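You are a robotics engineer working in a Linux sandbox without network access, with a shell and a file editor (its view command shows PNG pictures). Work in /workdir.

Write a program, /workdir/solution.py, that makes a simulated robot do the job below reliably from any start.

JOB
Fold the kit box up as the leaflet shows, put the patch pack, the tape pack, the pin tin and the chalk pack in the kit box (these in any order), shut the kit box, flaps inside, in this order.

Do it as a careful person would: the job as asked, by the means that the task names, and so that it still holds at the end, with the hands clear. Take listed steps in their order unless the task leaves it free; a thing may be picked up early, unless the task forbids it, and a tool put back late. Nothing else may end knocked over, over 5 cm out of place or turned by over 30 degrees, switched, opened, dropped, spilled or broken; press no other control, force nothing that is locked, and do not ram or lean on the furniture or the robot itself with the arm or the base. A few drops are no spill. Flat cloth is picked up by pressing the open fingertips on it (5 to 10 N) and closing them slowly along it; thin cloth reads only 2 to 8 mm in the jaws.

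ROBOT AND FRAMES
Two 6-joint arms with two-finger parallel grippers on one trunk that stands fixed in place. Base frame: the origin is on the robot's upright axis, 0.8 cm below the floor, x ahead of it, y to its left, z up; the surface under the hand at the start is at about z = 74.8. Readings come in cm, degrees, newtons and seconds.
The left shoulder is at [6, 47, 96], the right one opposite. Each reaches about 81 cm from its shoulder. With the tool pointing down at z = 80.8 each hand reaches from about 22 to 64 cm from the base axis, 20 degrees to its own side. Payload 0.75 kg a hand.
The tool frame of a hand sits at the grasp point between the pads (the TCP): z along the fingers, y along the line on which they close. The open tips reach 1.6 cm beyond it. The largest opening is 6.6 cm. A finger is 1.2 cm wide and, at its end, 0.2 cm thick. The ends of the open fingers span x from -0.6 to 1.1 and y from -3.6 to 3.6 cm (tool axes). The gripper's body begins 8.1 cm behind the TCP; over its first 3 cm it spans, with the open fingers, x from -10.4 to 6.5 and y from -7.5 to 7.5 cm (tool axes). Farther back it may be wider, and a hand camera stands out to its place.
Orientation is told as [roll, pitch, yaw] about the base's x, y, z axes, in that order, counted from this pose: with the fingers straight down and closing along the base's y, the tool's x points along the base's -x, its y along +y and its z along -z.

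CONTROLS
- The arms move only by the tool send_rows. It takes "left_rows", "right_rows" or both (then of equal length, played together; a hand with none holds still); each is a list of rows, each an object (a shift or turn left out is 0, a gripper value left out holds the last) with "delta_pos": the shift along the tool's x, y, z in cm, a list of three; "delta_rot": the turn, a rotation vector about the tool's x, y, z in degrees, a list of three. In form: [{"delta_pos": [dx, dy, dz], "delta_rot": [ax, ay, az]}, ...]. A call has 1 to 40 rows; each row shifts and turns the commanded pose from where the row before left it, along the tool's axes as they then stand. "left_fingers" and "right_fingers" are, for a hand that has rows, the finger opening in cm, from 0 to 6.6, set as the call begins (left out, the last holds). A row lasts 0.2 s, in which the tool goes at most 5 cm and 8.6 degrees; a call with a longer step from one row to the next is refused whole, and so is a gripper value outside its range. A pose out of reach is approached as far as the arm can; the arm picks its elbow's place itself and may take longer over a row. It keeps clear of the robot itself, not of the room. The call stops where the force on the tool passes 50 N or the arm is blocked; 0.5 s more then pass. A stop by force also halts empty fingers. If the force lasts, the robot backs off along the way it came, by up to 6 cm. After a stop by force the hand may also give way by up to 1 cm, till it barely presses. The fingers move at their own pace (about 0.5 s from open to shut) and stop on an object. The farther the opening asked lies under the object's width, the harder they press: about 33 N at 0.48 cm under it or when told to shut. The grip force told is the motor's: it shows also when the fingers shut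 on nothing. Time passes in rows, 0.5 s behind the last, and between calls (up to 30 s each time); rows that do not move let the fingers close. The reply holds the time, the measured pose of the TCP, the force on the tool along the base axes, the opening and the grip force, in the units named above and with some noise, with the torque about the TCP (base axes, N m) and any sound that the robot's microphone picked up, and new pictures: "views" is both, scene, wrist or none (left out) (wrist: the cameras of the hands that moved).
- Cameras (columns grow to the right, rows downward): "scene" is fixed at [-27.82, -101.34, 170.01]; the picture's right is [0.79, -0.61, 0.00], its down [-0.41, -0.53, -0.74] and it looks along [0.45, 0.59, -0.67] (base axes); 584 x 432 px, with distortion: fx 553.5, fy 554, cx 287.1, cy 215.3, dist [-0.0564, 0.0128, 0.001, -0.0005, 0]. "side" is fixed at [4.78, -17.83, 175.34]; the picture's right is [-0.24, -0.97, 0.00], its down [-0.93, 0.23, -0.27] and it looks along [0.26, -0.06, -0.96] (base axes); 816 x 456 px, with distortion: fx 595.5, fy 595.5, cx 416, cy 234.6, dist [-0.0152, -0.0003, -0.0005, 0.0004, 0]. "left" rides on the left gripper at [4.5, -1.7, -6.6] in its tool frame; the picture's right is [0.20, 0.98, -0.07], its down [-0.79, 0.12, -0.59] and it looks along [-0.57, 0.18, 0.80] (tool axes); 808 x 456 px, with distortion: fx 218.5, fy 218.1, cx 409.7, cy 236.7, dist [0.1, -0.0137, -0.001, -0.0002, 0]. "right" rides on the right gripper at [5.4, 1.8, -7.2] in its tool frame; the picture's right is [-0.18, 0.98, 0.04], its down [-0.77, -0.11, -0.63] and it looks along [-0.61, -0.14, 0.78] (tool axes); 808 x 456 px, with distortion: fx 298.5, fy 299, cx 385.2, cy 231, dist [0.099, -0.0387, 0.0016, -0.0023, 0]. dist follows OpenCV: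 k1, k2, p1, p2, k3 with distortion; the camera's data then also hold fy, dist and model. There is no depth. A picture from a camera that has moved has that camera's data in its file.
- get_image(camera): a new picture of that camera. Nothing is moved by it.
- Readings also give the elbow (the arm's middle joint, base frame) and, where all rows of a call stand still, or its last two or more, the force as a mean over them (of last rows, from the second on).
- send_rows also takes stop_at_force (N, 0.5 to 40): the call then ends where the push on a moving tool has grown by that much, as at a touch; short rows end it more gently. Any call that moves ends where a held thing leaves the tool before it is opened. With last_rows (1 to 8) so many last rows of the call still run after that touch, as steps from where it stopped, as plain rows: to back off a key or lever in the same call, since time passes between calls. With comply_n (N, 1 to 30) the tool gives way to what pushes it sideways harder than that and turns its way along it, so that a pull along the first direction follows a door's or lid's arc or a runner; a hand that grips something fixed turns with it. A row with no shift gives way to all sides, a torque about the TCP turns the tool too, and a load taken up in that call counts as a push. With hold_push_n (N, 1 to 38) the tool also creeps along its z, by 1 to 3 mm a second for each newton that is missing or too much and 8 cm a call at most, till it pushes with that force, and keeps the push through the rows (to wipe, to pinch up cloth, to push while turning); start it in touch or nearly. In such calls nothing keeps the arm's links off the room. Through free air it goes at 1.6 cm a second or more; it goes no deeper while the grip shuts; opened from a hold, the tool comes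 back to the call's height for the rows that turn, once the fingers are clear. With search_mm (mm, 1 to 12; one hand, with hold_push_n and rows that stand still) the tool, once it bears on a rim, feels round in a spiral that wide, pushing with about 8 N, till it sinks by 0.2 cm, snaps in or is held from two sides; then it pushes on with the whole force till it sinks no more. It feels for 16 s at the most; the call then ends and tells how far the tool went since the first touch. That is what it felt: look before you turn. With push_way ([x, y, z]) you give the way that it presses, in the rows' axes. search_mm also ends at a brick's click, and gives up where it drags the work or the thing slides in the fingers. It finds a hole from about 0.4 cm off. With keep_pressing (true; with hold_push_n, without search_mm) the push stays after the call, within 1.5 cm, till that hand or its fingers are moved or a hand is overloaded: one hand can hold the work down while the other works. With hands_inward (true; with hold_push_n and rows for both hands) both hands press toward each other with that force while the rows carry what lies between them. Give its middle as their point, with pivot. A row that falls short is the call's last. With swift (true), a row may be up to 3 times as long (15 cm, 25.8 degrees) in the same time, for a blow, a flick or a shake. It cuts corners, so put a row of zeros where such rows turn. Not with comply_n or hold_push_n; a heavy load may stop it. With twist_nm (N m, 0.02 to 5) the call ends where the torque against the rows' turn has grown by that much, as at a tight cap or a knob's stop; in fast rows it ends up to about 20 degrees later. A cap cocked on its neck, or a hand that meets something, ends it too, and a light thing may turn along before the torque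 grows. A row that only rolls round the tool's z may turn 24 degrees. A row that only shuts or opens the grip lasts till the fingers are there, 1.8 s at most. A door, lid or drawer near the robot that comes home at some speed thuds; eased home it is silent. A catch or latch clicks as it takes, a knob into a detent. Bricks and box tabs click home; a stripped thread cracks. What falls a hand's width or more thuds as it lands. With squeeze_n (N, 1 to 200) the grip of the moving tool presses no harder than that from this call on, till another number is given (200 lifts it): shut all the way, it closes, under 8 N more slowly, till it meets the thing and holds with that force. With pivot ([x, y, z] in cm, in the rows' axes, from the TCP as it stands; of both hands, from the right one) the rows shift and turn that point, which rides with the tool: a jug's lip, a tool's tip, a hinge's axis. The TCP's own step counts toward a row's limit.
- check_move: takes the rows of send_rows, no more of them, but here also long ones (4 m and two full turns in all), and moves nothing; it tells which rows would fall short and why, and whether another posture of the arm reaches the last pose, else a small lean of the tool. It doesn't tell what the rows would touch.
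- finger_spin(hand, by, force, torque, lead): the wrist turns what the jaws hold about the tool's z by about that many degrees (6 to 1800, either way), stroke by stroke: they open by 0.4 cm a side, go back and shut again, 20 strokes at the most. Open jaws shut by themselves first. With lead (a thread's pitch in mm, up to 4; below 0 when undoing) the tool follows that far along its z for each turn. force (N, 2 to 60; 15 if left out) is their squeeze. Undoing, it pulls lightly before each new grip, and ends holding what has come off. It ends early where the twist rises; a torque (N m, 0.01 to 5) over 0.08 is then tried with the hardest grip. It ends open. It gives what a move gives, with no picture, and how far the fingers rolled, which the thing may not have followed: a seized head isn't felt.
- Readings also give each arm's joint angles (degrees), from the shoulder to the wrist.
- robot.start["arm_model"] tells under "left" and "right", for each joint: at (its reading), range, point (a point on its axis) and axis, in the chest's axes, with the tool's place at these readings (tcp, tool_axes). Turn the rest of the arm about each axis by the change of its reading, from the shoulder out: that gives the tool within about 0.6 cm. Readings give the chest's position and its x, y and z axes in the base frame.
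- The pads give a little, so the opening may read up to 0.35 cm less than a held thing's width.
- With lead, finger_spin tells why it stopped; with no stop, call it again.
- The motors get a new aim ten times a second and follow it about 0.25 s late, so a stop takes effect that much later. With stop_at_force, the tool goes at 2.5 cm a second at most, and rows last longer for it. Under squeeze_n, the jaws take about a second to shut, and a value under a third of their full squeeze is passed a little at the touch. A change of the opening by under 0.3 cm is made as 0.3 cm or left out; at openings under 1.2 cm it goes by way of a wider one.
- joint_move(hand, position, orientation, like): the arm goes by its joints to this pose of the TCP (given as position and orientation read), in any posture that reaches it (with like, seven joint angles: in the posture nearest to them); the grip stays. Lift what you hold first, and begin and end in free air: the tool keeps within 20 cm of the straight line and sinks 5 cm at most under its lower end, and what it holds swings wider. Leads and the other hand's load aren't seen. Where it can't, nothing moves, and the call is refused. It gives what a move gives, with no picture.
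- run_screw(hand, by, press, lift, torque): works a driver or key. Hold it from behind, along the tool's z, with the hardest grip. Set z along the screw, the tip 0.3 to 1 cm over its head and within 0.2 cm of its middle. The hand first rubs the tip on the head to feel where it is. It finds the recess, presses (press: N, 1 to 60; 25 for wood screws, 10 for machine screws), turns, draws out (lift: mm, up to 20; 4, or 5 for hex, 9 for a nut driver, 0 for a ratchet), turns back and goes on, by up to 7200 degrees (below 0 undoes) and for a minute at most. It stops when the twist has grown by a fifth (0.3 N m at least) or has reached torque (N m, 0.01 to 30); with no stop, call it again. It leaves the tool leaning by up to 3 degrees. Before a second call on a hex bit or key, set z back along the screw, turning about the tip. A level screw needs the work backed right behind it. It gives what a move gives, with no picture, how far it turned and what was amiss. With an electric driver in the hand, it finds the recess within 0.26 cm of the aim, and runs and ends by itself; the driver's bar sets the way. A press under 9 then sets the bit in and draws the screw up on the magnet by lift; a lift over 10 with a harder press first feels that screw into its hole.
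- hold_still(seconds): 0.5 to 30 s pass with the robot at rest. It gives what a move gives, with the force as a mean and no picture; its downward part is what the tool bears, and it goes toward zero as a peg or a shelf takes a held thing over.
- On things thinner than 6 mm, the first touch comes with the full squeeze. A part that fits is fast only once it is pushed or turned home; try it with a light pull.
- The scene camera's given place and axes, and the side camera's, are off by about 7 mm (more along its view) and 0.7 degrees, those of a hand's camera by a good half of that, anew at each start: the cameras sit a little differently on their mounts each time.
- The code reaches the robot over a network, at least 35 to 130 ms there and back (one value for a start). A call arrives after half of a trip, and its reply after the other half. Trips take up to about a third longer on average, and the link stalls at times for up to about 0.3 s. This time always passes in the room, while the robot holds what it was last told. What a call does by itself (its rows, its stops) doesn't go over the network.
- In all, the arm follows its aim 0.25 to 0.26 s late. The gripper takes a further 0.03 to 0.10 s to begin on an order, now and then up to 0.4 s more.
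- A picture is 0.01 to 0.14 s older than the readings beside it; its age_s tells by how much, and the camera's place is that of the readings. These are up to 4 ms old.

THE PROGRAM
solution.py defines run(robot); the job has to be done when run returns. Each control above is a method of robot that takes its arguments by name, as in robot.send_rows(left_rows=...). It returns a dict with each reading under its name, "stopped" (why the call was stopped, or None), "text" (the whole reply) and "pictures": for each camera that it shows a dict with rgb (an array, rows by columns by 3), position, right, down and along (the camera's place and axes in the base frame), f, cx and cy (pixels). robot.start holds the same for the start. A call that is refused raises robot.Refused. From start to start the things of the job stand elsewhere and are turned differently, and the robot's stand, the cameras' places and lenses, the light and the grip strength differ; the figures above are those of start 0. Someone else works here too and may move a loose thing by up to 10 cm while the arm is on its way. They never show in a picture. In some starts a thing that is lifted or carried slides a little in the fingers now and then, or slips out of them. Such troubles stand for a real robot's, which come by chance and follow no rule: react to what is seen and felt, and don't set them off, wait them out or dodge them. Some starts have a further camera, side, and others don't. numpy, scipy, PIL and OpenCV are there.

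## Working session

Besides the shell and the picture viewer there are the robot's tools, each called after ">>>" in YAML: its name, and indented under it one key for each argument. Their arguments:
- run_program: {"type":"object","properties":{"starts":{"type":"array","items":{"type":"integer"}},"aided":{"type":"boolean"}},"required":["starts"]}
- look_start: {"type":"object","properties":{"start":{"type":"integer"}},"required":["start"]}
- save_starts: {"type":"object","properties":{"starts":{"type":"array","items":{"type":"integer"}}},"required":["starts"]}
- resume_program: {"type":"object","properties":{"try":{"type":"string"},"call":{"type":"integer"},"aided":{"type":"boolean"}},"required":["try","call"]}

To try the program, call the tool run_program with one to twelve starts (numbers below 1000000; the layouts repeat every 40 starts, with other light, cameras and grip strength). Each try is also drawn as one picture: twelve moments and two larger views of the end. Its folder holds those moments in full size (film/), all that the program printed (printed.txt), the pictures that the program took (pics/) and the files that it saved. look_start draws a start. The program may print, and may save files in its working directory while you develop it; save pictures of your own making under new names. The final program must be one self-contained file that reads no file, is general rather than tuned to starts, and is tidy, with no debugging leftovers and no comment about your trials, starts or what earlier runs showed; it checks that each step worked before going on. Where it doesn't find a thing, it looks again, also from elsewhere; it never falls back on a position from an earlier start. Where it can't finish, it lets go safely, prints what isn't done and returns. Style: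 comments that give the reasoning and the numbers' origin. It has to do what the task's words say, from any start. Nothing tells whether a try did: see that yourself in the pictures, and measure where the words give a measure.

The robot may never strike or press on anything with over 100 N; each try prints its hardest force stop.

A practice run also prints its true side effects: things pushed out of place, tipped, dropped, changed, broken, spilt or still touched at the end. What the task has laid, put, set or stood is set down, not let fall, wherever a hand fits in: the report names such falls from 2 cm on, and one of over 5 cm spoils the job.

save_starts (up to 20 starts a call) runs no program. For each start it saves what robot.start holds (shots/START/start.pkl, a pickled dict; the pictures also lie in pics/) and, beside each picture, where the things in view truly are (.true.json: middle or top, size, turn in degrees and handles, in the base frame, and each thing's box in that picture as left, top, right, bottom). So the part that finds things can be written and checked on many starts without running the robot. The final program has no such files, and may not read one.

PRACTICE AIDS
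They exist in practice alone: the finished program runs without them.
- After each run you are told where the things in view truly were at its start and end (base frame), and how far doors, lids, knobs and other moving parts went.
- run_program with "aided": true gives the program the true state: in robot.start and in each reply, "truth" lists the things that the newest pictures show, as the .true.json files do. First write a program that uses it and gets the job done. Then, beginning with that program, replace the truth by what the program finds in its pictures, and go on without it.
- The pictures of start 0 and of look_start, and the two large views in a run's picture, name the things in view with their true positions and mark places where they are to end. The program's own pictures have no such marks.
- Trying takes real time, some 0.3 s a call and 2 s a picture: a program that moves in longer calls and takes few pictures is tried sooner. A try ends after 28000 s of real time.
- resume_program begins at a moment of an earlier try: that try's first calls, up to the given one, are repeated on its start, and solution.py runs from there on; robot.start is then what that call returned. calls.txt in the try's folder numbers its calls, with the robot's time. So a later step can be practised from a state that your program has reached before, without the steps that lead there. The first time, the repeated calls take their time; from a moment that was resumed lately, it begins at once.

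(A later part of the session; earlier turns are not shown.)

```bash
cd /workdir; cat src/p6.py
```

```text
# ---------------------------------------------------------------- the folding steps
# All poses in this part are in the box frame.

# One hand's share in a step: the poses that it goes through, and what they were made from.
Part = namedtuple("Part", "hand choice poses opening")


def bent(out, degrees):
    """The direction of a panel that lay towards `out` and is bent up by so many degrees."""
    return out * cos(degrees) + UP * sin(degrees)


def slanted(tilt, roll):
    """Tool axes with the fingers tilted towards +Y; at roll 0 they close along X."""
    return turn(EX, tilt) @ turn(UP, roll) @ frame(-UP, EX)


def on_panel(angles, name, point):
    """Where a point, given on the flat blank, is when that panel is folded."""
    origin, axes = panel_poses(angles)[name]
    return origin + axes @ point


def holding_down(hand, y, tilts):
    """The ways for a shut hand to pin the flat card; a tilted fingertip stands on its corner."""
    axes = [slanted(tilt, roll) for tilt, roll in product(tilts, (0, 90, 180, 270))]
    return [Part(hand, None, [(EY * y + UP * (CARD + 0.5 * abs(a[2, 0])), a)], 0) for a in axes]


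class Step:
    """A step of the leaflet.

    `peak` holds the angles to which it bends its creases, `result` those that they
    spring back to, `least` those that the next steps can do with, and `scans` all
    that a look afterwards has to reckon with.
    """
    name, peak, result, least, scans = "", {}, {}, {}, []
    rounds = 1           # how often it has to be done when all goes well
    slant = 0            # how far off plumb the look afterwards has to be
    drift = 0            # how far the step before drags the box, which then has to stay there
    may_unfold = False   # whether card may spring up between the jaws as they let go
    sprung = None        # the angles that the card may spring back to if the step fails
    stays = None         # the hand that keeps hold till the next step takes over

    def roles(self, angles):
        """For each hand that is needed, the parts that it could play."""
        raise NotImplementedError

    def shortfall(self, scene):
        return max(least - scene.box.angles[name] for name, least in self.least.items())


class Crease(Step):
    """One finger pins the card inside the crease while the other draws the panel's edge over it.

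    The jaws span little more than the panel, so this takes several rounds: the
    steeper the panel stands, the farther inside the first finger can be set.
    """
    rounds = 3

    def __init__(self, panel, middle, peak, least):
        self.name, self.panel = f"folding up the {panel}", panel
        self.peak, self.result, self.least = {panel: peak}, {panel: 0.6 * peak}, {panel: least}
        self.scans = [{panel: range(0, 112, 3)}]
        _, self.out, at, self.width, _ = PANELS[panel]
        self.crease = self.out * at + EY * middle

    def pose(self, flip, inset, tilt, opening):
        across = bent(self.out, tilt)
        pinned = self.crease - self.out * inset + UP * 0.25
        return pinned + across * opening / 2, frame(-bent(self.out, tilt + 90), flip * across)

    def roles(self, angles):
        first = 6.2 - self.width
        stages = (first, 0, OPEN), (first, 30, OPEN), (first, 50, OPEN), (3.2, 0, OPEN), (3.2, 45, 2.5)
        return [[Part(hand, flip, [self.pose(flip, *stage) for stage in stages], OPEN)
                 for hand, flip in product(HANDS, (1, -1))]]

    def run(self, job, part):
        start = job.box.angles[self.panel]
        if start < 17:
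            self.lever(job, part.hand, part.choice)
        else:
            self.draw_over(job, part.hand, part.choice, start)

    def lever(self, job, hand, flip):
        """Nothing gets under a flat panel: squeeze against its edge and tip the hand.

        A new crease yields at about 6 N on the edge, which poor pads (friction 0.3) only give if
        the outer fingertip catches below the edge. So the hand is skewed till one corner of that
        tip is both lowest and foremost, and dips it into the table before it tips the other way.
        The inner finger bears the squeeze only if the arm pushes hard and leans inwards.
        """
        drive, inset = job.drive, 6.2 - self.width

        def pose(tilt, opening):
            point, axes = self.pose(flip, inset, tilt, opening)
            return point, axes @ turn(EY + flip * UP, 4)

        job.press(hand, pose(-0.8, OPEN), OPEN, 30)
        drive.arms[hand].force -= job.box.pose()[1] @ self.out * 7
        drive.move(hand, fingers=0, squeeze_n=6, still=8)
        span = drive.opening(hand)
        for tilt, push in ((-2.4, 30), (-3.5, 30), (-3.5, 39), (-3.5, 39)):   # the inner finger lifts: hold the jaws
            drive.keep_push(hand, push)
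            job.move(hand, pose(tilt, span), fingers=span)
        for tilt in (-2.4, -1.7, -0.7, *range(1, 18, 2), *range(21, 46, 3)):
            drive.keep_push(hand, 37)
            squeeze = np.interp(tilt, (-2.4, 1, 7, 15, 40), (6, 11, 15, 15, 7))   # once tipped, the push squeezes too
            job.move(hand, pose(tilt, drive.opening(hand)), fingers=0, squeeze_n=float(squeeze))
            if drive.opening(hand) < self.width - 0.6:
                drive.rise(hand, 3)
                raise Setback("the panel's edge slipped off the finger")
        drive.wait(5)
        for opening in (drive.opening(hand) + 0.4, OPEN):   # opening drives the lower finger into the table
            drive.arms[hand].force *= 0.5
            job.move(hand, pose(45, opening), fingers=opening, still=2)
        job.move(hand, *[pose(tilt, OPEN) for tilt in range(40, -1, -5)])

    def strokes(self, start, inset):
        """Tilts and openings at which the panel's edge stays on one spot of the outer pad."""
        on_pad, strokes = self.width * sin(start) - 0.1, [(0, inset + self.width * cos(start))]
        for angle in np.linspace(start, self.peak[self.panel], 9)[1:]:
            edge = self.out * inset + bent(self.out, angle) * self.width
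            rolling = np.degrees(np.arctan2(edge[2], edge @ self.out) - np.arcsin(min(on_pad / norm(edge), 1)))
            if rolling > 48 and angle < 103:   # the hand can tip no farther, and the edge would jam
                break
            tilt = min(max(rolling, angle - 85, strokes[-1][0]), strokes[-1][0] + 12, 45)
            strokes.append((tilt, max(edge @ bent(self.out, tilt), inset * sin(angle) / sin(angle - tilt))))
        return strokes

    def draw_over(self, job, hand, flip, start):
        inset = min(6.1 - self.width * cos(start), 4.3)
        strokes = self.strokes(start, inset)
        job.press(hand, self.pose(flip, inset, 0, OPEN), OPEN, 26)
        for tilt, opening in strokes:   # the jaws only push when asked for less than is between them
            job.drive.keep_push(hand, 26)
            job.move(hand, self.pose(flip, inset, tilt, opening - 0.2), fingers=opening - 0.4, squeeze_n=9, degrees=3)
        job.drive.wait(8)
        for tilt, opening in strokes[:1:-1]:   # ease it back, or it would fling the blank about
            job.drive.keep_push(hand, 12)
            job.move(hand, self.pose(flip, inset, tilt, opening), fingers=opening)


class Ear(Step):
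    """The outer finger sweeps an ear round its upright crease while the other hand pins the blank.

    It pushes low down and with its flat inner face: pushed at the top, the side wall
    would lean in and jam the ear on the floor.
    """
    OPENING = 4.5

    def __init__(self, side, end):
        self.panel, self.wall = f"{side} {end} ear", f"{side} side"
        self.name = f"turning in the {self.panel}"
        self.peak, self.result = {self.panel: 160}, {self.wall: 83, self.panel: 93}
        self.least = {self.wall: 72, self.panel: 86}
        self.scans = [{self.wall: range(35, 96, 3), self.panel: range(0, 112, 3)}]
        self.x, self.y = (1 if side == "far" else -1), (1 if end == "front" else -1)

    def pose(self, axes, angle):
        """The fingertip 4.2 cm out along the ear, half a finger behind it and 7 mm over the floor."""
        angles = {**dict.fromkeys(PANELS, 0), self.wall: 80, self.panel: angle}
        foot = on_panel(angles, self.panel, (9.2 * self.x, 12 * self.y, -0.5))
        return foot * (1, 1, 0) + UP - EX * self.x * self.OPENING / 2, axes

    def righting(self, axes, leaning_at):
        """Come down outside the side wall's top edge, well clear of the ear, and push the wall upright."""
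        outside = 9.7 + WALL * cos(leaning_at)
        return [(np.array([self.x * (x - self.OPENING / 2), 1 + 3 * self.y, z]), axes)
                for x, z in ((outside, 7.5), (outside, 3.5 * sin(leaning_at)), (8.7, 3.5))]

    def roles(self, angles):
        if self.y > 0:
            holds, hand, tilts = holding_down("right", -7, (15, 30, 40)), "left", (-4, -15)
        else:
            holds, hand, tilts = holding_down("left", 7, (-15, -30, -40)), "right", (12, 28)
        pushes = []
        for axes in (slanted(tilt, roll) for tilt, roll in product(tilts, (0, 180))):
            sweep = [self.pose(axes, angle) for angle in (-30, 45, 100, 160)]
            pushes.append(Part(hand, axes, sweep + self.righting(axes, 65), self.OPENING))
        return [holds, pushes]

    def stand_wall_up(self, job, push, leaning_at):
        path = self.righting(push.choice, leaning_at)
        job.move(push.hand, *path, step=1.2)
        job.drive.wait(8)
        job.move(push.hand, *path[::-1])

    def run(self, job, hold, push):
        def arc(start, end):
            return [self.pose(push.choice, angle) for angle in np.linspace(start, end, 14)]

        job.press(hold.hand, hold.poses[0], 0, 24)
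        sweep, back = arc(min(job.box.angles[self.panel], 85) - 30, self.peak[self.panel]), arc(150, 70)
        job.approach(push.hand, sweep[0], self.OPENING)
        if job.box.angles[self.wall] < 74:
            self.stand_wall_up(job, push, job.box.angles[self.wall] - 5)
        job.move(push.hand, shifted(sweep[0], UP * 6.5), *sweep, step=1)
        job.drive.wait(9)
        job.move(push.hand, *back, shifted(back[-1], UP * 6.5))
        self.stand_wall_up(job, push, 65)   # the ear has pushed it out that far


class LiftFront(Step):
    """Lift the front wall by the standing inner wall, so that a finger will fit under it."""
    name = "lifting the front wall"
    peak, result, least = {"front": 62}, {"front": 33}, {"front": 20}
    scans = [{"front": range(0, 61, 4), "inner": range(40, 91, 5)}]

    @staticmethod
    def pose(flip, front):
        upright = 78 + 0.4 * front   # the soft inner crease gives, so the hand need not turn fully
        root = EY * 8.16 + UP * CARD / 2 + bent(EY, front) * 5.98
        return root + bent(EY, upright) * 1.5, frame(-bent(EY, upright), flip * EY)

    def roles(self, angles):
        return [holding_down("right", -3.5, (28, 38)),
                [Part("left", flip, [self.pose(flip, a) for a in (0, 62)], 3) for flip in (1, -1)]]

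    def run(self, job, hold, lift):
        job.press("right", hold.poses[0], 0, 22)
        arc = [self.pose(lift.choice, a) for a in np.linspace(job.box.angles["front"], self.peak["front"], 12)]
        job.approach("left", arc[0], 4.5)
        job.pinch("left", arc[0], 12)
        job.move("left", *arc)
        job.drive.wait(8)
        job.move("left", *[self.pose(lift.choice, a) for a in (55, 48, 41, 34)])
        job.drive.move("left", fingers=4.5, still=2)


class RollFront(Step):
    """Roll the front wall over the ears, and press it down till its tabs click into the floor.

    The left hand's jaws are a fork: the outer finger stands the wall up and backs it,
    the inner one draws the inner wall over and down. The right hand pins the blank
    meanwhile, and then presses on the fold that the fork holds together.
    """
    name, may_unfold = "locking the front wall", True
    result = peak = dict.fromkeys(
        ("front", "rim", "inner", "far side", "near side", "far front ear", "near front ear"), 90)
    scans = [{"front": range(20, 91, 5), "rim": (0, 20, 40, 60, 85), "inner": (65, 80, 95)},
             {"far side": range(70, 91, 4)}, {"near side": range(70, 91, 4)}]
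    UNLOCKED = {"front": 51, "rim": 30, "inner": 75, "far side": 83, "near side": 83}   # as it springs back
    # Height of the outer fingertip, tilt and opening. The jaws narrow while they are still
    # high, so that the inner fingertip lands on the inner wall's face and not on its edge.
    OVER = ((5.2, 48, 4.2), (3.8, 45, 4.6), (3.6, 30, 4.2), (3.4, 22, 4.0), (3.2, 15, 3.7),
            (3.0, 5, 3.4), (2.5, 0, 2.8), (1.7, 0, 2.4), (1.7, 0, 1.6), (1.7, 0, 0.8))

    @staticmethod
    def fork(flip, y, z, tilt, opening):
        return np.array([3, y, z]) - bent(EY, -tilt) * opening / 2, frame(-bent(EY, 90 - tilt), flip * EY)

    def roles(self, angles):
        stages = (16, 1, 40, OPEN), (8.1, 5.2, 48, OPEN), (8.5, 2.5, 0, 2.8)
        on_fold = [(np.array([-7, 7.75, 5.85]), turn(EY, -lean) @ slanted(tilt, roll))
                   for (tilt, lean), roll in product(((15, 28), (30, 15), (28, 28)), (0, 180))]
        return [[hold._replace(poses=hold.poses + [pose, shifted(pose, (-1.5, 0, -4))])   # the command for 40 N
                 for pose, hold in product(on_fold, holding_down("right", -3.5, [33]))],
                [Part("left", flip, [self.fork(flip, *stage) for stage in stages], 4) for flip in (1, -1)]]

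    def shortfall(self, scene):
        return max(80 - scene.box.angles["front"], 3 * (not scene.box.locked))

    def run(self, job, hold, roll):
        box, drive = job.box, job.drive
        again = int(box.angles["rim"] + box.angles["inner"] > 85)   # the outer finger would ride up on a bent rim
        if box.angles["front"] < 80:
            drive.clicks = 0
        job.press("right", hold.poses[0], 0, 22)
        self.stand_up(job, roll.choice, self.OVER[again][0] - 0.2)
        try:
            self.roll_over(job, roll.choice, self.OVER[again:])
            box.angles.update(self.result)
            drive.rise("right", 9)
            self.press_home(job, hold.poses[1], roll.choice)
        finally:
            if not drive.clicks:
                box.angles.update(self.UNLOCKED)

    def stand_up(self, job, flip, height):
        front = np.clip(job.box.angles["front"], 30, 60)
        round_the_rim = [(front, 9.2, 25), (front - 8, 8.4, 30), (front - 23, 6.5, 35)]
        rising = np.linspace((front - 20, 4.2, 35), (92, height, 48), 6)
        path = [self.fork(flip, 8.31 + radius * cos(angle), CARD / 2 + radius * sin(angle), tilt, OPEN)
                for angle, radius, tilt in [*round_the_rim, *rising]]
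        job.approach("left", path[0], OPEN, height=3)
        job.move("left", *path, step=0.7)
        job.drive.settle("left", most=2)
        job.drive.move("left")
        job.drive.wait(5)

    def roll_over(self, job, flip, stages):
        drive = job.drive
        for z, tilt, opening in stages:
            job.move("left", self.fork(flip, 8.3, z, tilt, opening), fingers=opening, squeeze_n=200,
                     step=0.4, degrees=3, still=2)
            for _ in range(3 if opening < 3 else 9):   # it creeps over the ears' top edges
                if drive.held_up("left") > 0.65:
                    drive.wait(5)
            if drive.opening("left") > opening + 0.9 or drive.held_up("left") > 2.2:
                raise Setback("the inner wall is stuck")

    def press_home(self, job, on_fold, flip):
        """Only the fold's inner 5 mm give leverage; a new look and the fork's place both tell where they are.

        If the fork holds lightly, the tabs click at 20 to 33 N and are home by 36 N. The robot stops at 50 N.
        """
        drive, box, across = job.drive, job.box, 0

        def tip(hand):
            return box.to_box(drive.at(hand)[0])

        for _ in range(3):
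            drive.move("left", squeeze_n=8)
            refit([job.approach("right", shifted(on_fold, on_fold[1][:, 2] * (-4, -4, 0)), 0)], box)
            aim = shifted(on_fold, EY * (across + (tip("left")[1] - 0.12 - on_fold[0][1]) / 2))
            drive.press("right", box.to_world(aim), 15)
            for push in (22, 28, 33, 36, 39, 41, 41):
                drive.keep_push("right", push)
                drive.move("right", still=2)
                drive.wait(2)
                slid_off = tip("right")[2] < WALL - 0.6
                if slid_off or drive.clicks and push > 35:
                    break
            across += 0.25 if slid_off and tip("right")[1] < aim[0][1] else -0.25
            drive.move("left", fingers=1.6, still=2)
            drive.wait(5)
            box.locked = drive.clicks > 0 and push > 30
            drive.rise("right", 5, backing=2.4)   # straight above, its bracket would meet the left forearm
            if box.locked:
                return
            self.roll_over(job, flip, self.OVER[-2:])
        raise Setback("the tabs did not click")


def on_lid(back, total, along, inside, x=0.0):
    """A point so far along the lid and off its inner face; total = back wall's angle + lid's."""
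    crease = np.array([x, -8.16, CARD / 2]) + bent(-EY, back) * WALL
    return crease + bent(-EY, total) * along + bent(-EY, total + 90) * inside


def on_wing(side, flip, back, total, wing, slant, out=3.3, at=12.3):
    """Jaws on the front corner of a wing that is bent by `wing` degrees; at slant 0 they lie along the lid."""
    along = bent(-EY, total)
    across = side * EX * cos(wing) + bent(-EY, total + 90) * sin(wing)
    axes = frame(-along * cos(slant) - across * sin(slant), flip * np.cross(along, across))
    return on_lid(back, total, at, 0, side * 8.2) + across * out + axes[:, 2], axes


class RaiseLid(Step):
    """Stand the back wall and the lid up by a wing; they spring back far enough to pack the box."""
    name = "raising the back wall and the lid"
    peak, result = {"back": 90, "lid": 20}, {"back": 44, "lid": 3}
    scans = [{"back": range(0, 70, 6), "lid": np.arange(-12, 60, 1.5)}]

    @staticmethod
    def pose(choice, back, total, out=3.3):
        """The hand turns with the lid till it leans `most` degrees; then the wing turns between the pads."""
        side, flip, most = choice
        return on_wing(side, flip, back, total, 68, min(55, most - total), out)

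    def roles(self, angles):
        return [holding_down("left", 1.5, (-30, -38)),
                [Part("right", choice, [self.pose(choice, *stage) for stage in np.linspace((0, 0), (92, 109), 3)], 3)
                 for choice in product((1, -1), (1, -1), (110, 98))]]

    def shortfall(self, scene):
        return 36 - scene.box.lid_angles()[1]

    def run(self, job, hold, lift):
        job.press("left", hold.poses[0], 0, 16)
        start = job.box.lid_angles()
        job.approach("right", self.pose(lift.choice, *start), 4, height=6)
        job.pinch("right", self.pose(lift.choice, *start), 8)
        for back, total, seconds in ((10, 28, 0.5), (92, 109, 9), (47, 53, 0.5)):
            goal = back, total + 5 * min(job.rounds, 2)
            job.move("right", *[self.pose(lift.choice, *at) for at in np.linspace(start, goal, 8)], step=1)
            job.drive.wait(seconds)
            start = goal
        job.drive.move("right", fingers=3, still=2)
        job.move("right", self.pose(lift.choice, *start, out=8))


class WingsIn(Step):
    """Turn the springy wings in and lower the lid till the side walls hold them.

    The left hand leads the lid by the near wing. A lid that leans back would only push the box
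    along, so the right hand holds the box till the lid is over it. Then its jaws straddle the
    lid's far crease: one finger presses that wing in, and the other backs the lid, which would
    else turn away with the whole box when the left hand twists the near wing in.
    """
    name, stays = "bringing the lid's wings inside", "left"   # smooth wings would slide out again
    peak, result = {"back": 85, "lid": 19}, {"back": 88, "lid": 54, "far wing": 86, "near wing": 86}
    sprung = {"back": 45, "lid": 25, "far wing": 68, "near wing": 63}
    scans = [{"back": range(24, 91, 6), "lid": np.arange(0, 92, 1.5)},
             {"tuck": range(0, 112, 4)}, {"far wing": range(40, 92, 4)}, {"near wing": range(40, 92, 4)}]
    # The back wall's angle, the lid's, how far the box is dragged, and the left hand's slant.
    # The wings pass the back ears only if the drag keeps the back wall upright, and they meet the
    # side walls at 129 degrees. The left hand lies as flat as the front wall lets its camera:
    # at a slant under 40 degrees, the tuck flap's corner would bar the inner finger's way in.
    OVER = 85, 104, 0, 65
    DOWN = np.array([OVER, (90, 117, 1, 52), (90, 130, 1.5, 39), (90, 137, 2, 32), (90, 144, 2, 25)])
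    STRADDLE = 5.2

    @staticmethod
    def leading(wing, back, total, drag, slant):
        """With its camera down, the hand turns the fingers' straighter edge to the tuck flap."""
        return shifted(on_wing(-1, -1, back, total, wing, slant, out=4.05, at=9.4), EY * drag)

    def straddling(self, axes, x, back, total, drag, _):
        """The outer fingertip 2.7 cm down the wing; the inner one is then just off the lid at any of its angles."""
        inwards = -axes[:, 1] * np.sign(axes[0, 1])
        return on_lid(back, total, 10.3, 2.7, x) + EY * drag + inwards * self.STRADDLE / 2, axes

    def roles(self, angles):
        leads, presses = [], []
        for slant in (65, 80):
            start = angles["back"], angles["back"] + angles["lid"], 0, slant
            stages = (60, *start), (60, *self.OVER), (104, *self.OVER), (104, *self.DOWN[-1])
            leads.append(Part("left", slant, [self.leading(*stage) for stage in stages], 3))
        for tilt, roll in product((0, 8, 14), (35, 215)):
            axes = turn(EX, tilt) @ turn(EY, 30) @ slanted(0, roll)
            poses = [(np.array(tip), axes) for tip in ((4.5, 7.6, WALL + CARD + 0.1), (13.2, 3.5, 10))]
            poses += [self.straddling(axes, 15.4, 85, 104, -1, 0), self.straddling(axes, 11.5, *self.DOWN[-1])]
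            presses.append(Part("right", axes, poses, self.STRADDLE))
        return [presses, leads]

    def shortfall(self, scene):
        return max((72, 125) - scene.box.lid_angles())

    def run(self, job, press, lead):
        box, drive = job.box, job.drive
        on_rim, *round_the_wing, _ = press.poses
        near, (back, total) = np.clip(box.angles["near wing"], 52, 68), box.lid_angles()
        swing = [self.leading(near, *stage) for stage in np.linspace((back, total, 0, lead.choice), self.OVER, 8)]

        def together(stage, wing, newtons):
            """Whether both hands get there; the creases are viscous, and need the pause."""
            drive.arms["right"].force = box.pose()[1] @ -EX * newtons
            drive.move_both({"left": [box.to_world(self.leading(wing, *stage))],
                             "right": [box.to_world(self.straddling(press.choice, 8.4, *stage))]},
                            step=0.5, degrees=3, still=3)
            return drive.held_up("left") + drive.held_up("right") < 2.2

        job.press("right", on_rim, 0, 22)
        job.approach("left", shifted(swing[0], -swing[0][1][:, 2] * 4.5), 4, height=3)
        job.pinch("left", swing[0], 18)
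        job.move("left", *swing, step=0.7)
        drive.rise("right", 3)
        job.move("right", *round_the_wing, self.straddling(press.choice, 11, 85, 104, -0.5, 0), fingers=self.STRADDLE)
        together(self.OVER, 78, 2)
        for squeeze in ((100, 4), (107, 5.5)):   # side walls that lean in let a wing pass only if it is past square
            inside = all(together(stage, *squeeze) for stage in self.DOWN)
            box.place = drifted(box.place, Shut.drift)
            together(self.DOWN[-1 if inside else 0] * (1, 1, 0, 1), 90, 0)
            if inside:
                drive.move("right", shifted(drive.aim("right"), box.pose()[1] @ (3.5, -0.5, 0.8)))
                return
        together(self.OVER, near, 0)
        job.move("right", round_the_wing[-1])
        job.move("left", *swing[:4:-1], step=0.7)   # let go up there, the lid would fling the box round
        raise Setback("a wing stands on its side wall")


class Shut(Step):
    """Lower the lid while the left hand steers the tuck flap past the front wall, and press it home."""
    name, slant, drift = "shutting the lid", 55, 2
    result = peak = {"back": 89, "lid": 91}
    scans, sprung = WingsIn.scans[:1], WingsIn.sprung

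    @staticmethod
    def on_top(axes, total):
        return on_lid(90, total, 9, -0.2), axes

    @staticmethod
    def on_tuck(axes, total, tuck):
        """Half a finger's thickness makes 12 degrees at the middle of the flap."""
        return on_lid(90, total, 15.35 + 2.45 * cos(tuck - 12), 2.45 * sin(tuck - 12)), axes

    def roles(self, angles):
        tops = [slanted(tilt, roll) for tilt, roll in product((20, 35), (0, 70, 110, 180, 250, 290))]
        tucks = [turn(UP, swing) @ slanted(-55, roll) for swing, roll in product((0, 20, 35), (180, 0))]
        return [[Part("right", axes, [self.on_top(axes, total) for total in (130, 182)], 0) for axes in tops],
                [Part("left", axes, [self.on_tuck(axes, 157, 50), self.on_tuck(axes, 168, 108)], 0) for axes in tucks]]

    def shortfall(self, scene):
        return 177 - scene.box.lid_angles()[1]

    def run(self, job, top, tuck):
        drive, start = job.drive, job.box.lid_angles()[1]
        if start < 125:
            raise Undone("the wings have slid out")
        if "left" in job.pilot.at_work:   # nobody has moved what that hand is holding
            job.doubted = job.box.place
        job.approach("right", self.on_top(top.choice, start - 8), 0, height=4)
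        job.move("right", self.on_top(top.choice, start - 8), self.on_top(top.choice, start + 3), step=0.5)
        if "left" in job.pilot.at_work:
            loose = shifted(drive.aim("left"), job.box.pose()[1] @ EX * -0.6)   # the inner finger has no room to open
            drive.move("left", loose, fingers=1.5, still=2)
            drive.move("left", shifted(loose, -loose[1][:, 2] * 7), step=1)
        if start < 168:   # from 163 degrees on, the flap's edge is below the wall's top
            job.move("right", self.on_top(top.choice, 157), step=0.5)
            job.box.angles.update(back=90, lid=67)
            job.approach("left", self.on_tuck(tuck.choice, 157, 50), 0, height=4)
            job.move("left", *[self.on_tuck(tuck.choice, 157, angle) for angle in (50, 80, 108)], step=0.5)
            drive.move_both({"left": [job.box.to_world(self.on_tuck(tuck.choice, 168, 108))],
                             "right": [job.box.to_world(self.on_top(top.choice, 168))]}, step=0.4)
            if drive.held_up("right") > 0.5:
                raise Setback("the tuck flap stands on the front wall")
            job.move("left", shifted(self.on_tuck(tuck.choice, 168, 108), EY * 5 + UP * 5))
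        job.move("right", *[self.on_top(top.choice, total) for total in (168, 174, 180, 184)], step=0.3)
        drive.keep_push("right", 10)
        drive.move("right")
        drive.wait(12)
```

```bash
cd /workdir; cat src/p7.py src/p9.py
```

```text
# ---------------------------------------------------------------- where to do each step

PLACES = np.array(list(product(range(26, 52, 2), range(-36, 16, 2), np.arange(-52.5, 46, 7.5))))
MOVE_STRAIN, THING_STRAIN = 4, 1.5   # moving the box is as bad as a margin of 1 cm; a thing less so
BERTH = 2                            # kept between the things and the card or a finger at work


def strain(margin):
    """The cost of having so many cm to spare: none from 3 up, steep below 0."""
    return np.maximum(0, 3 - margin) ** 2 + 30 * np.maximum(0, -margin)


def part_spheres(part, count=None):
    spheres = hand_spheres(part.opening)[:count]
    return np.vstack([carried_by(pose, spheres) for pose in part.poses]), np.tile(spheres[:, 3], len(part.poses))


class Options:
    """The ways of doing something to the box, and how well they go at any places of it."""

    def __init__(self, room, roles, angles, peak):
        self.room, self.roles = room, roles
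        before, after = card_cloud(angles), card_cloud({**angles, **peak})
        moved = norm(after - before) > 0.1
        swept = np.vstack([before, after[moved]])
        self.card = swept[np.unique(np.round(swept / 2.5), axis=0, return_index=True)[1]]
        spine = [on_panel(angles, name, EY * y) for name, y in (("front", 11), ("lid", -24))]
        self.resting = np.array([(x, y, 0) for x, y in product((-5, 5), (-5, 5))] + [p for p in spine if p[2] < 1])
        fingers = [part_spheres(part)[0] for role in roles for part in role]
        self.footprint = np.array([point for point in np.vstack([swept] + fingers) if point[2] < 4.5]) * (1, 1, 0)
        still, anywhere = cKDTree(before[~moved]), cKDTree(swept)

        def own_strain(part):
            centres, radii = part_spheres(part, len(BODY))
            card = still if len(part.poses) > 1 else anywhere
            return strain((np.minimum(card.query(centres)[0] + 1.5, centres[:, 2] + 2) - radii).min())

        self.own = [[own_strain(part) + 0.01 * rank for rank, part in enumerate(role)] for role in roles]
        self.ways = list(product(*roles))
        self.handicaps = [strain(spheres_gap(*map(part_spheres, way)) + 1.5) if len(way) > 1 else 0
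                          for way in self.ways]

    def shun(self, failed):
        self.handicaps = [handicap + MOVE_STRAIN * (way is failed) for way, handicap in zip(self.ways, self.handicaps)]

    def part_strain(self, part, box):
        points, axes = map(np.array, zip(*part.poses))
        tips, (centres, radii) = carried_by(box, points), part_spheres(part)
        q, reach = inverse(part.hand, (tips, box[1][:, None] @ axes))
        rolls_over = (np.abs(np.diff(q[..., 5])) > np.pi).any(axis=1)   # through the wrist's end stop
        reach = reach.min(axis=1) - 20 * rolls_over
        clear = (self.room.gap(carried_by(box, centres)) - radii).min(axis=1)
        backed = np.where(points[:, 2] < 0.8, self.room.inside(tips), 9).min(axis=1)
        return strain(reach) + strain(clear + 1) + strain(backed)

    def strains(self, places):
        """One row for each way, one column for each place."""
        box = place_pose(places, self.room.table)
        card = (strain(self.room.gap(carried_by(box, self.card)).min(axis=1) + 2)
                + strain(self.room.inside(carried_by(box, self.resting)).min(axis=1)))
        parts = [[own + self.part_strain(part, box) for part, own in zip(role, owns)]
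                 for role, owns in zip(self.roles, self.own)]
        return np.array([card + handicap + sum(way) for way, handicap in zip(product(*parts), self.handicaps)])

    def best(self, places):
        """The way that does best at the worst of some places, and its strain."""
        strains = self.strains(np.atleast_2d(places)).max(axis=1)
        return self.ways[strains.argmin()], strains.min()

    def covers(self, places, thing):
        """For each place, whether the card or a finger would come too near the thing."""
        origins, axes = place_pose(places, thing.middle[2])
        distances = cKDTree(self.footprint).query(np.einsum("ni,nij->nj", thing.middle - origins, axes))[0]
        return distances < thing.radius + BERTH


def box_grips(angles):
    """To move the box, pinch a wall; while none stands, press both fingertips on the floor."""
    walls = [(out * at + bent(out, angles[name]) * 3.3, bent(out, angles[name]), out)
             for name, out, at in (("far side", EX, 8.65), ("near side", -EX, 8.65), ("front", EY, 7.82))
             if angles[name] > 68]
    if not walls:
        return [Part(hand, "press", [(EY * y + UP * CARD, slanted(tilt, roll))], OPEN)
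                for hand, y, tilt, roll in product(HANDS, (0, -5), (0, 25, -25), (0, 180))]
    return [Part(hand, "pinch", [(point, frame(-up, flip * out) @ turn(EY, lean))], 3)
            for lean, (point, up, out), hand, flip in product((0, 25, -25), walls, HANDS, (1, -1))]


def drifted(places, cm):
    """Where the box gets to when it is dragged along its Y."""
    return places + place_pose(places, 0)[1] @ EY * cm


class Planner:
    """Chooses the box's place for each step: both hands reach only a small part of the table."""

    def __init__(self, scene, steps):
        self.scene, self.options = scene, {}
        angles = scene.box.angles
        for step in steps:
            self.options[step] = Options(scene.room, step.roles(angles), angles, step.peak)
            angles = {**angles, **step.result}
        batches = np.array_split(PLACES, 8)   # all at once would take too much memory
        self.on_grid = {step: np.hstack([options.strains(drifted(batch, step.drift)).min(axis=0) for batch in batches])
                        for step, options in self.options.items()}

    def moving(self):
        return Options(self.scene.room, [box_grips(self.scene.box.angles)], self.scene.box.angles, {})

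    def move_strains(self, goals):
        """Pressed on the table, the blank follows a turn of only about 1.5 degrees for each cm."""
        here, moving = self.scene.box.place, self.moving()
        strains = moving.strains(np.linspace(here, goals, 5).reshape(-1, 3)).reshape(-1, 5, len(goals))
        too_sharp = np.maximum(0, np.abs(goals - here)[:, 2] - 1.5 * norm((goals - here)[:, :2]) - 3)
        return strains.max(axis=1).min(axis=0) / 2 + (MOVE_STRAIN + too_sharp) * (moving.ways[0][0].choice == "press")

    def places(self, steps):
        """The cheapest row of places for the steps that are left, found from the last one back."""
        here = self.scene.box.place
        places = np.vstack([here, PLACES])
        tables, ahead = [], 0
        for step in steps[::-1]:
            options, unmoved = self.options[step], here if step is steps[0] else drifted(here, step.drift)
            staying = np.append(options.best(unmoved)[1], self.on_grid[step]) + ahead
            in_the_way = sum(options.covers(places, thing) for thing in self.scene.things.values())
            going = staying + MOVE_STRAIN + THING_STRAIN * in_the_way + 0.05 * norm((places - here) * (1, 1, 0.3))
            if step.drift:
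                going += np.inf
            elif step is steps[0]:
                likely = np.argsort(going)
                going[likely[:150]] += self.move_strains(places[likely[:150]])
                going[likely[150:]] = np.inf
            ahead = np.minimum(staying, going.min())
            tables.insert(0, (staying, going))
        chosen = [0]
        for staying, going in tables:
            chosen.append(going.argmin() if going.min() < staying[chosen[-1]] else chosen[-1])
        return places[chosen[1:]]

    def needed_ground(self, steps, places):
        """Points of the table that the box or a finger will pass over."""
        points = []
        for step, start, goal in zip(steps, [self.scene.box.place, *places], places):
            lane = np.linspace(goal, start, 2 + int(norm(goal - start) / 6))
            points.append(carried_by(place_pose(lane, self.scene.box.table), self.options[step].footprint[::2]))
        return np.vstack([part.reshape(-1, 3) for part in points])


# ---------------------------------------------------------------- the job

# The leaflet's order. The sides stop at 135 degrees and the inner wall at 125; the wings are
# left springy so that they will grip the side walls; the tuck flap has to end past square.
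STEPS = [
    Crease("far side", 0, peak=137, least=74), Crease("near side", 0, peak=137, least=74),
    Crease("inner", 0, peak=130, least=67),
    Ear("far", "back"), Ear("near", "back"), Ear("far", "front"), Ear("near", "front"),
    LiftFront(), RollFront(),
    Crease("near wing", -22.7, peak=105, least=50), Crease("far wing", -22.7, peak=105, least=50),
    Crease("tuck", 0, peak=162, least=91), RaiseLid(),
    *map(Pack, Pack.SLOTS), WingsIn(), Shut()]

# Fingertip x and y, tilt and heading of views that cover both arms' reach, from above the leaflet's top.
OVERVIEW = {"left": ((27, 5, 0, -10), (38, 12, 18, -20), (40, 30, 18, 0), (27, 33, 0, 10)),
            "right": ((27, -10, 0, 10), (38, -15, 18, 0), (40, -45, 12, -15), (27, -55, 0, -15), (27, -33, 0, 0))}


class Job:
    """Goes through the steps, with a look at the box after each."""

    def __init__(self, robot):
        self.drive, self.scene = Drive(robot), Scene()
        self.box, self.pilot = self.scene.box, Pilot(self.drive, self.scene)
        self.planner, self.doubted, self.rounds = None, None, 0
        self.left_to_do, self.fetched = list(STEPS), []

    # ---- what the steps are made of

    def move(self, hand, *poses, **options):
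        self.drive.move(hand, *map(self.box.to_world, poses), **options)

    def approach(self, hand, pose, fingers, height=None):
        """Go above a pose, clear of the walls, and make sure that the box is still where it was."""
        above = shifted(pose, UP * (height or 9 - pose[0][2]))
        self.pilot.make_room(hand)
        view = self.pilot.view_from(hand, self.box.to_world(above), fingers)
        self.pilot.at_work.add(hand)
        self.check_place(view)
        return view

    def check_place(self, view):
        """A close view can mislead: once a full look has borne the place out, it is not doubted again."""
        if self.doubted is None or norm(self.doubted[:2] - self.box.place[:2]) > 1.5:
            if seems_moved(view, self.box):
                self.doubted = self.box.place
                raise Setback("the box seems to have been moved")

    def press(self, hand, pose, fingers, newtons):
        self.approach(hand, pose, fingers)
        self.drive.press(hand, self.box.to_world(pose), newtons)

    def pinch(self, hand, pose, newtons):
        self.move(hand, shifted(pose, -pose[1][:, 2] * 4.5), pose)
        self.drive.settle(hand)
        self.drive.move(hand, fingers=0, squeeze_n=newtons, still=6)
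        if self.drive.opening(hand) < 0.1:
            raise Setback(f"the {hand} hand shut on nothing")

    def let_go(self, wide=False, but=None):
        """Open what grips and lift the working hands off; the lower one pins the card, so it comes last."""
        drive = self.drive
        for hand in sorted(self.pilot.at_work - {but}, key=lambda h: -drive.at(h)[0][2]):
            for backing in (0, 1.5, 3):
                try:
                    grips = drive.arms[hand].shut or drive.reply[hand + "_gripper_force"] > 3
                    if drive.opening(hand) > 0.1 and (grips or wide):
                        drive.arms[hand].force *= 0.3
                        drive.move(hand, fingers=OPEN if wide else drive.opening(hand) + 2, still=2)
                    drive.rise(hand, max(2, self.box.table + (14 if wide else 9) - drive.aim(hand)[0][2]), backing)
                    break
                except Setback as setback:
                    print(f"  while letting go, {setback}")
        self.pilot.at_work &= {but}

    # ---- looking

    def overview(self, shift=(0, 0, 0)):
        poses = {hand: [(np.array([x, y, 110.0]) + shift, leaning(heading, tilt, heading))
                        for x, y, tilt, heading in OVERVIEW[hand]] for hand in HANDS}
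        return [view for hand in HANDS for view in self.pilot.views_from(hand, poses[hand])]

    def calibrated_views(self):
        """Find the blank and calibrate both arms on it; None if its outline does not fit their views."""
        arms = list(self.drive.arms.values())
        mounts = [camera_mount(self.drive.robot.start, arm.hand) for arm in arms]
        for arm, mount in zip(arms, mounts):
            arm.offset, arm.mount = np.zeros(6), mount
        self.scene.room, self.scene.things = None, {}
        views = self.overview()
        self.box.place = np.array([38.0, -15, 0])   # middle of the search: the right arm's half of the table
        search_place([view for view in views if view.arm.hand == "right"], self.box, 24, 60)
        calibrate(views, self.box, arms)
        self.scene.map(views)
        near = UP * np.array([[10], [17], [24]])
        for hand, y, count in (("right", -16, 3), ("right", 2, 7), ("left", 5, 8)):
            poses = self.pilot.viewpoints(hand, carried_by(self.box.pose(), EY * y)[0], near)
            views += self.pilot.views_from(hand, most_varied(hand, poses, count))
        own_views = [[view for view in views if view.arm is arm] for arm in arms]
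        for arm, mount, own in zip(arms, mounts, own_views):
            arm.mount = mount
            search_wrist_errors(own, self.box, arm)
        calibrate(views, self.box, arms)
        return views if min(refit(some, self.box) for some in (*own_views, views)) > 0.45 else None

    def survey(self):
        """Calibrate, find the things and map the table."""
        views = self.calibrated_views() or self.calibrated_views()
        if not views:
            raise Setback("the flat blank was not found in the pictures")
        self.scene.find(views)
        for name in SIZES:
            if name not in self.scene.things:
                self.look_for(name)
        self.scene.map(views)

    def plan(self):
        """The blank is best moved by a standing wall: begin with the side that can be folded where it lies."""
        self.left_to_do[:2] = sorted(STEPS[:2], key=lambda side: Options(
            self.scene.room, side.roles(self.box.angles), self.box.angles, side.peak).best(self.box.place)[1])
        self.planner = Planner(self.scene, self.left_to_do)

    def views_of(self, target, hands, distance=27, slant=0):
        """A view of a point by each hand named, each from another side, and `slant` to 35 degrees more off plumb."""
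        views, sights = [], []
        for hand in (other(hand) if hand in self.pilot.at_work else hand for hand in hands):
            arm = self.drive.arms[hand]
            above_fingertips = carried_by(arm.mount, np.array([0, -0.31, 1]) * distance)   # as the picture has it
            poses = self.pilot.viewpoints(hand, target, above_fingertips)
            if poses:
                ways = np.array([unit(target - point - axes @ arm.mount[0]) for point, axes in poses])
                costs = np.array([norm(inverse(hand, pose)[0] - arm.q) for pose in poses])
                off_plumb = np.degrees(np.arccos(-ways[:, 2]))
                costs += 0.14 * np.abs(off_plumb - np.clip(off_plumb, slant, slant + 35))
                costs += sum(15 * np.maximum(0, ways @ sight - cos(45)) for sight in sights)
                views += self.pilot.views_from(hand, [poses[costs.argmin()]])
                sights.append(ways[costs.argmin()])
        return views

    def look(self, hands, scans=(), slant=0, sprung=None):
        """Measure the box again: its place, and the creases that may have been bent."""
        box, cloud = self.box, folded_edges(self.box.angles)[0]
        panels = [name for scan in scans for name in scan] or ["floor"]
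        middles = [cloud[EDGE_PANEL == list(PANELS).index(name)].mean(axis=0) for name in panels]
        target = carried_by(box.pose(), 0.75 * np.mean(middles, axis=0))[0]
        before = box.place, dict(box.angles)
        outcomes, guesses = [(0, *before)], [{}, sprung] if sprung else [{}]
        for cameras, distance, reaches, enough in (((list(hands) * 2)[:2], 27, [2.5], 0.45),
                                                   (("right", "left", "right"), 27, [2.5, 6, 13], 0.35),
                                                   (("left", "right", "left", "right"), 38, [6, 13, 20], 0.3)):
            views = self.views_of(target, cameras, distance, slant)
            for reach, guess in product(reaches, guesses) if views else ():
                box.place, box.angles = before[0], {**before[1], **guess}
                outcomes.append((track(views, box, scans, reach) - reach / 200, box.place, box.angles))
            share, box.place, box.angles = max(outcomes, key=lambda outcome: outcome[0])
            if share > enough:
                return views
        box.place, box.angles = before
        raise Setback("the box is not to be made out in the pictures")

    def look_for(self, name):
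        """A thing is not where it was: look round that spot, then over the whole table."""
        last = self.scene.things.get(name)
        if last and self.scene.find(self.views_of(last.middle, HANDS), name, within=15):
            return
        if not any(self.scene.find(self.overview(shift), name) for shift in ((0, 0, 0), (2, 7, -3))):
            raise Setback(f"the {name} is nowhere to be seen")

    # ---- doing

    def clear_ground(self, step, places, lane):
        """Set aside what is in a step's way. Far things are fetched early, while no lid stands before them."""
        now, later = (self.planner.needed_ground(steps, places) for steps in ([step], self.left_to_do))
        for name, thing in sorted(self.scene.things.items(), key=lambda item: -item[1].middle[1]):
            in_the_way = (np.ptp(lane, axis=0).any() and self.planner.moving().covers(lane, thing).any()
                          or step.peak and self.planner.options[step].covers(places[:1], thing).any())
            if in_the_way or reach_down("left", thing.middle) < -1.5 and self.fetched.count(name) < 3:
                print(f"  setting the {name} aside")
                self.fetched.append(name)
                try:
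                    set_aside(self, name, now, later)
                except Setback as setback:
                    if in_the_way:
                        raise
                    print(f"  {setback}")
                self.let_go()

    def make_ready(self, step):
        """Bring the box to its place for a step."""
        places = self.planner.places(self.left_to_do)
        lane = np.linspace(self.box.place, places[0], 8)
        self.clear_ground(step, places, lane)
        if np.ptp(lane, axis=0).any():
            print(f"  moving the box to {places[0].tolist()}")
            (grip,), _ = self.planner.moving().best(lane)
            self.move_box(grip, lane)
            self.let_go()
            self.look([grip.hand])

    def move_box(self, grip, lane):
        hand, pose, drive = grip.hand, grip.poses[0], self.drive
        if grip.choice == "pinch":
            self.approach(hand, pose, 3.5)
            self.pinch(hand, pose, 25)
        else:
            self.press(hand, pose, OPEN, 14)
        path = []
        for self.box.place in lane:
            path.append(self.box.to_world(pose))
        if grip.choice == "pinch":   # 3 mm up, so that the soft arm never bears on the table
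            drive.move(hand, *[shifted(p, UP * 0.3) for p in path], path[-1], step=1, degrees=3)
            return
        for goal in path[1:]:        # friction holds the soft arm back; aim ahead by as much
            drive.keep_push(hand, 14)
            drive.move(hand, shifted(goal, (drive.aim(hand)[0] - drive.at(hand)[0]) * (1, 1, 0)), step=0.6)
        drive.move(hand, path[-1])

    def carry_out(self, step):
        """Repeat a step till a look shows it done; each extra round is judged a little more mildly."""
        self.doubted, self.rounds, setbacks = None, 0, 0
        while self.rounds < step.rounds + 4 and setbacks < step.rounds + 6:
            options, parts, went_well = self.planner.options[step], (), False
            try:
                self.make_ready(step)
                parts, _ = options.best(self.box.place)
                step.run(self, *parts)
                self.box.angles.update(step.result)
                went_well, self.rounds = True, self.rounds + 1
            except Setback as setback:
                print(f"  {setback}")
                setbacks += 1
                if isinstance(setback, OutOfReach):
                    options.shun(parts)
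            if self.pilot.at_work or not went_well:
                self.let_go(step.may_unfold, but=step.stays if went_well else None)
                self.look([part.hand for part in parts] or HANDS, step.scans, step.slant, step.sprung)
            if step.shortfall(self.scene) <= 2 * max(0, self.rounds - step.rounds) and (went_well or step.result):
                return
            self.let_go()
        raise Setback(f"{step.name} did not succeed")

    def run(self):
        self.survey()
        self.plan()
        lapses = 0
        while self.left_to_do:
            print(self.left_to_do[0].name)
            try:
                self.carry_out(self.left_to_do[0])
                last = self.left_to_do.pop(0)
            except Undone:
                lapses += 1
                self.left_to_do.insert(0, last)
                if lapses > 3:
                    raise


def run(robot):
    job = Job(robot)
    try:
        job.run()
        print("The kit box is folded, packed and shut.")
    except Exception as trouble:   # whatever it is, the hands have to let go
        print(f"Stopped: {trouble}. Not done: {'; '.join(step.name for step in job.left_to_do)}.")
    job.let_go()
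    for hand in HANDS:
        try:
            job.pilot.park(hand)
        except Setback as setback:
            print(f"The {hand} hand stays where it is: {setback}.")
```

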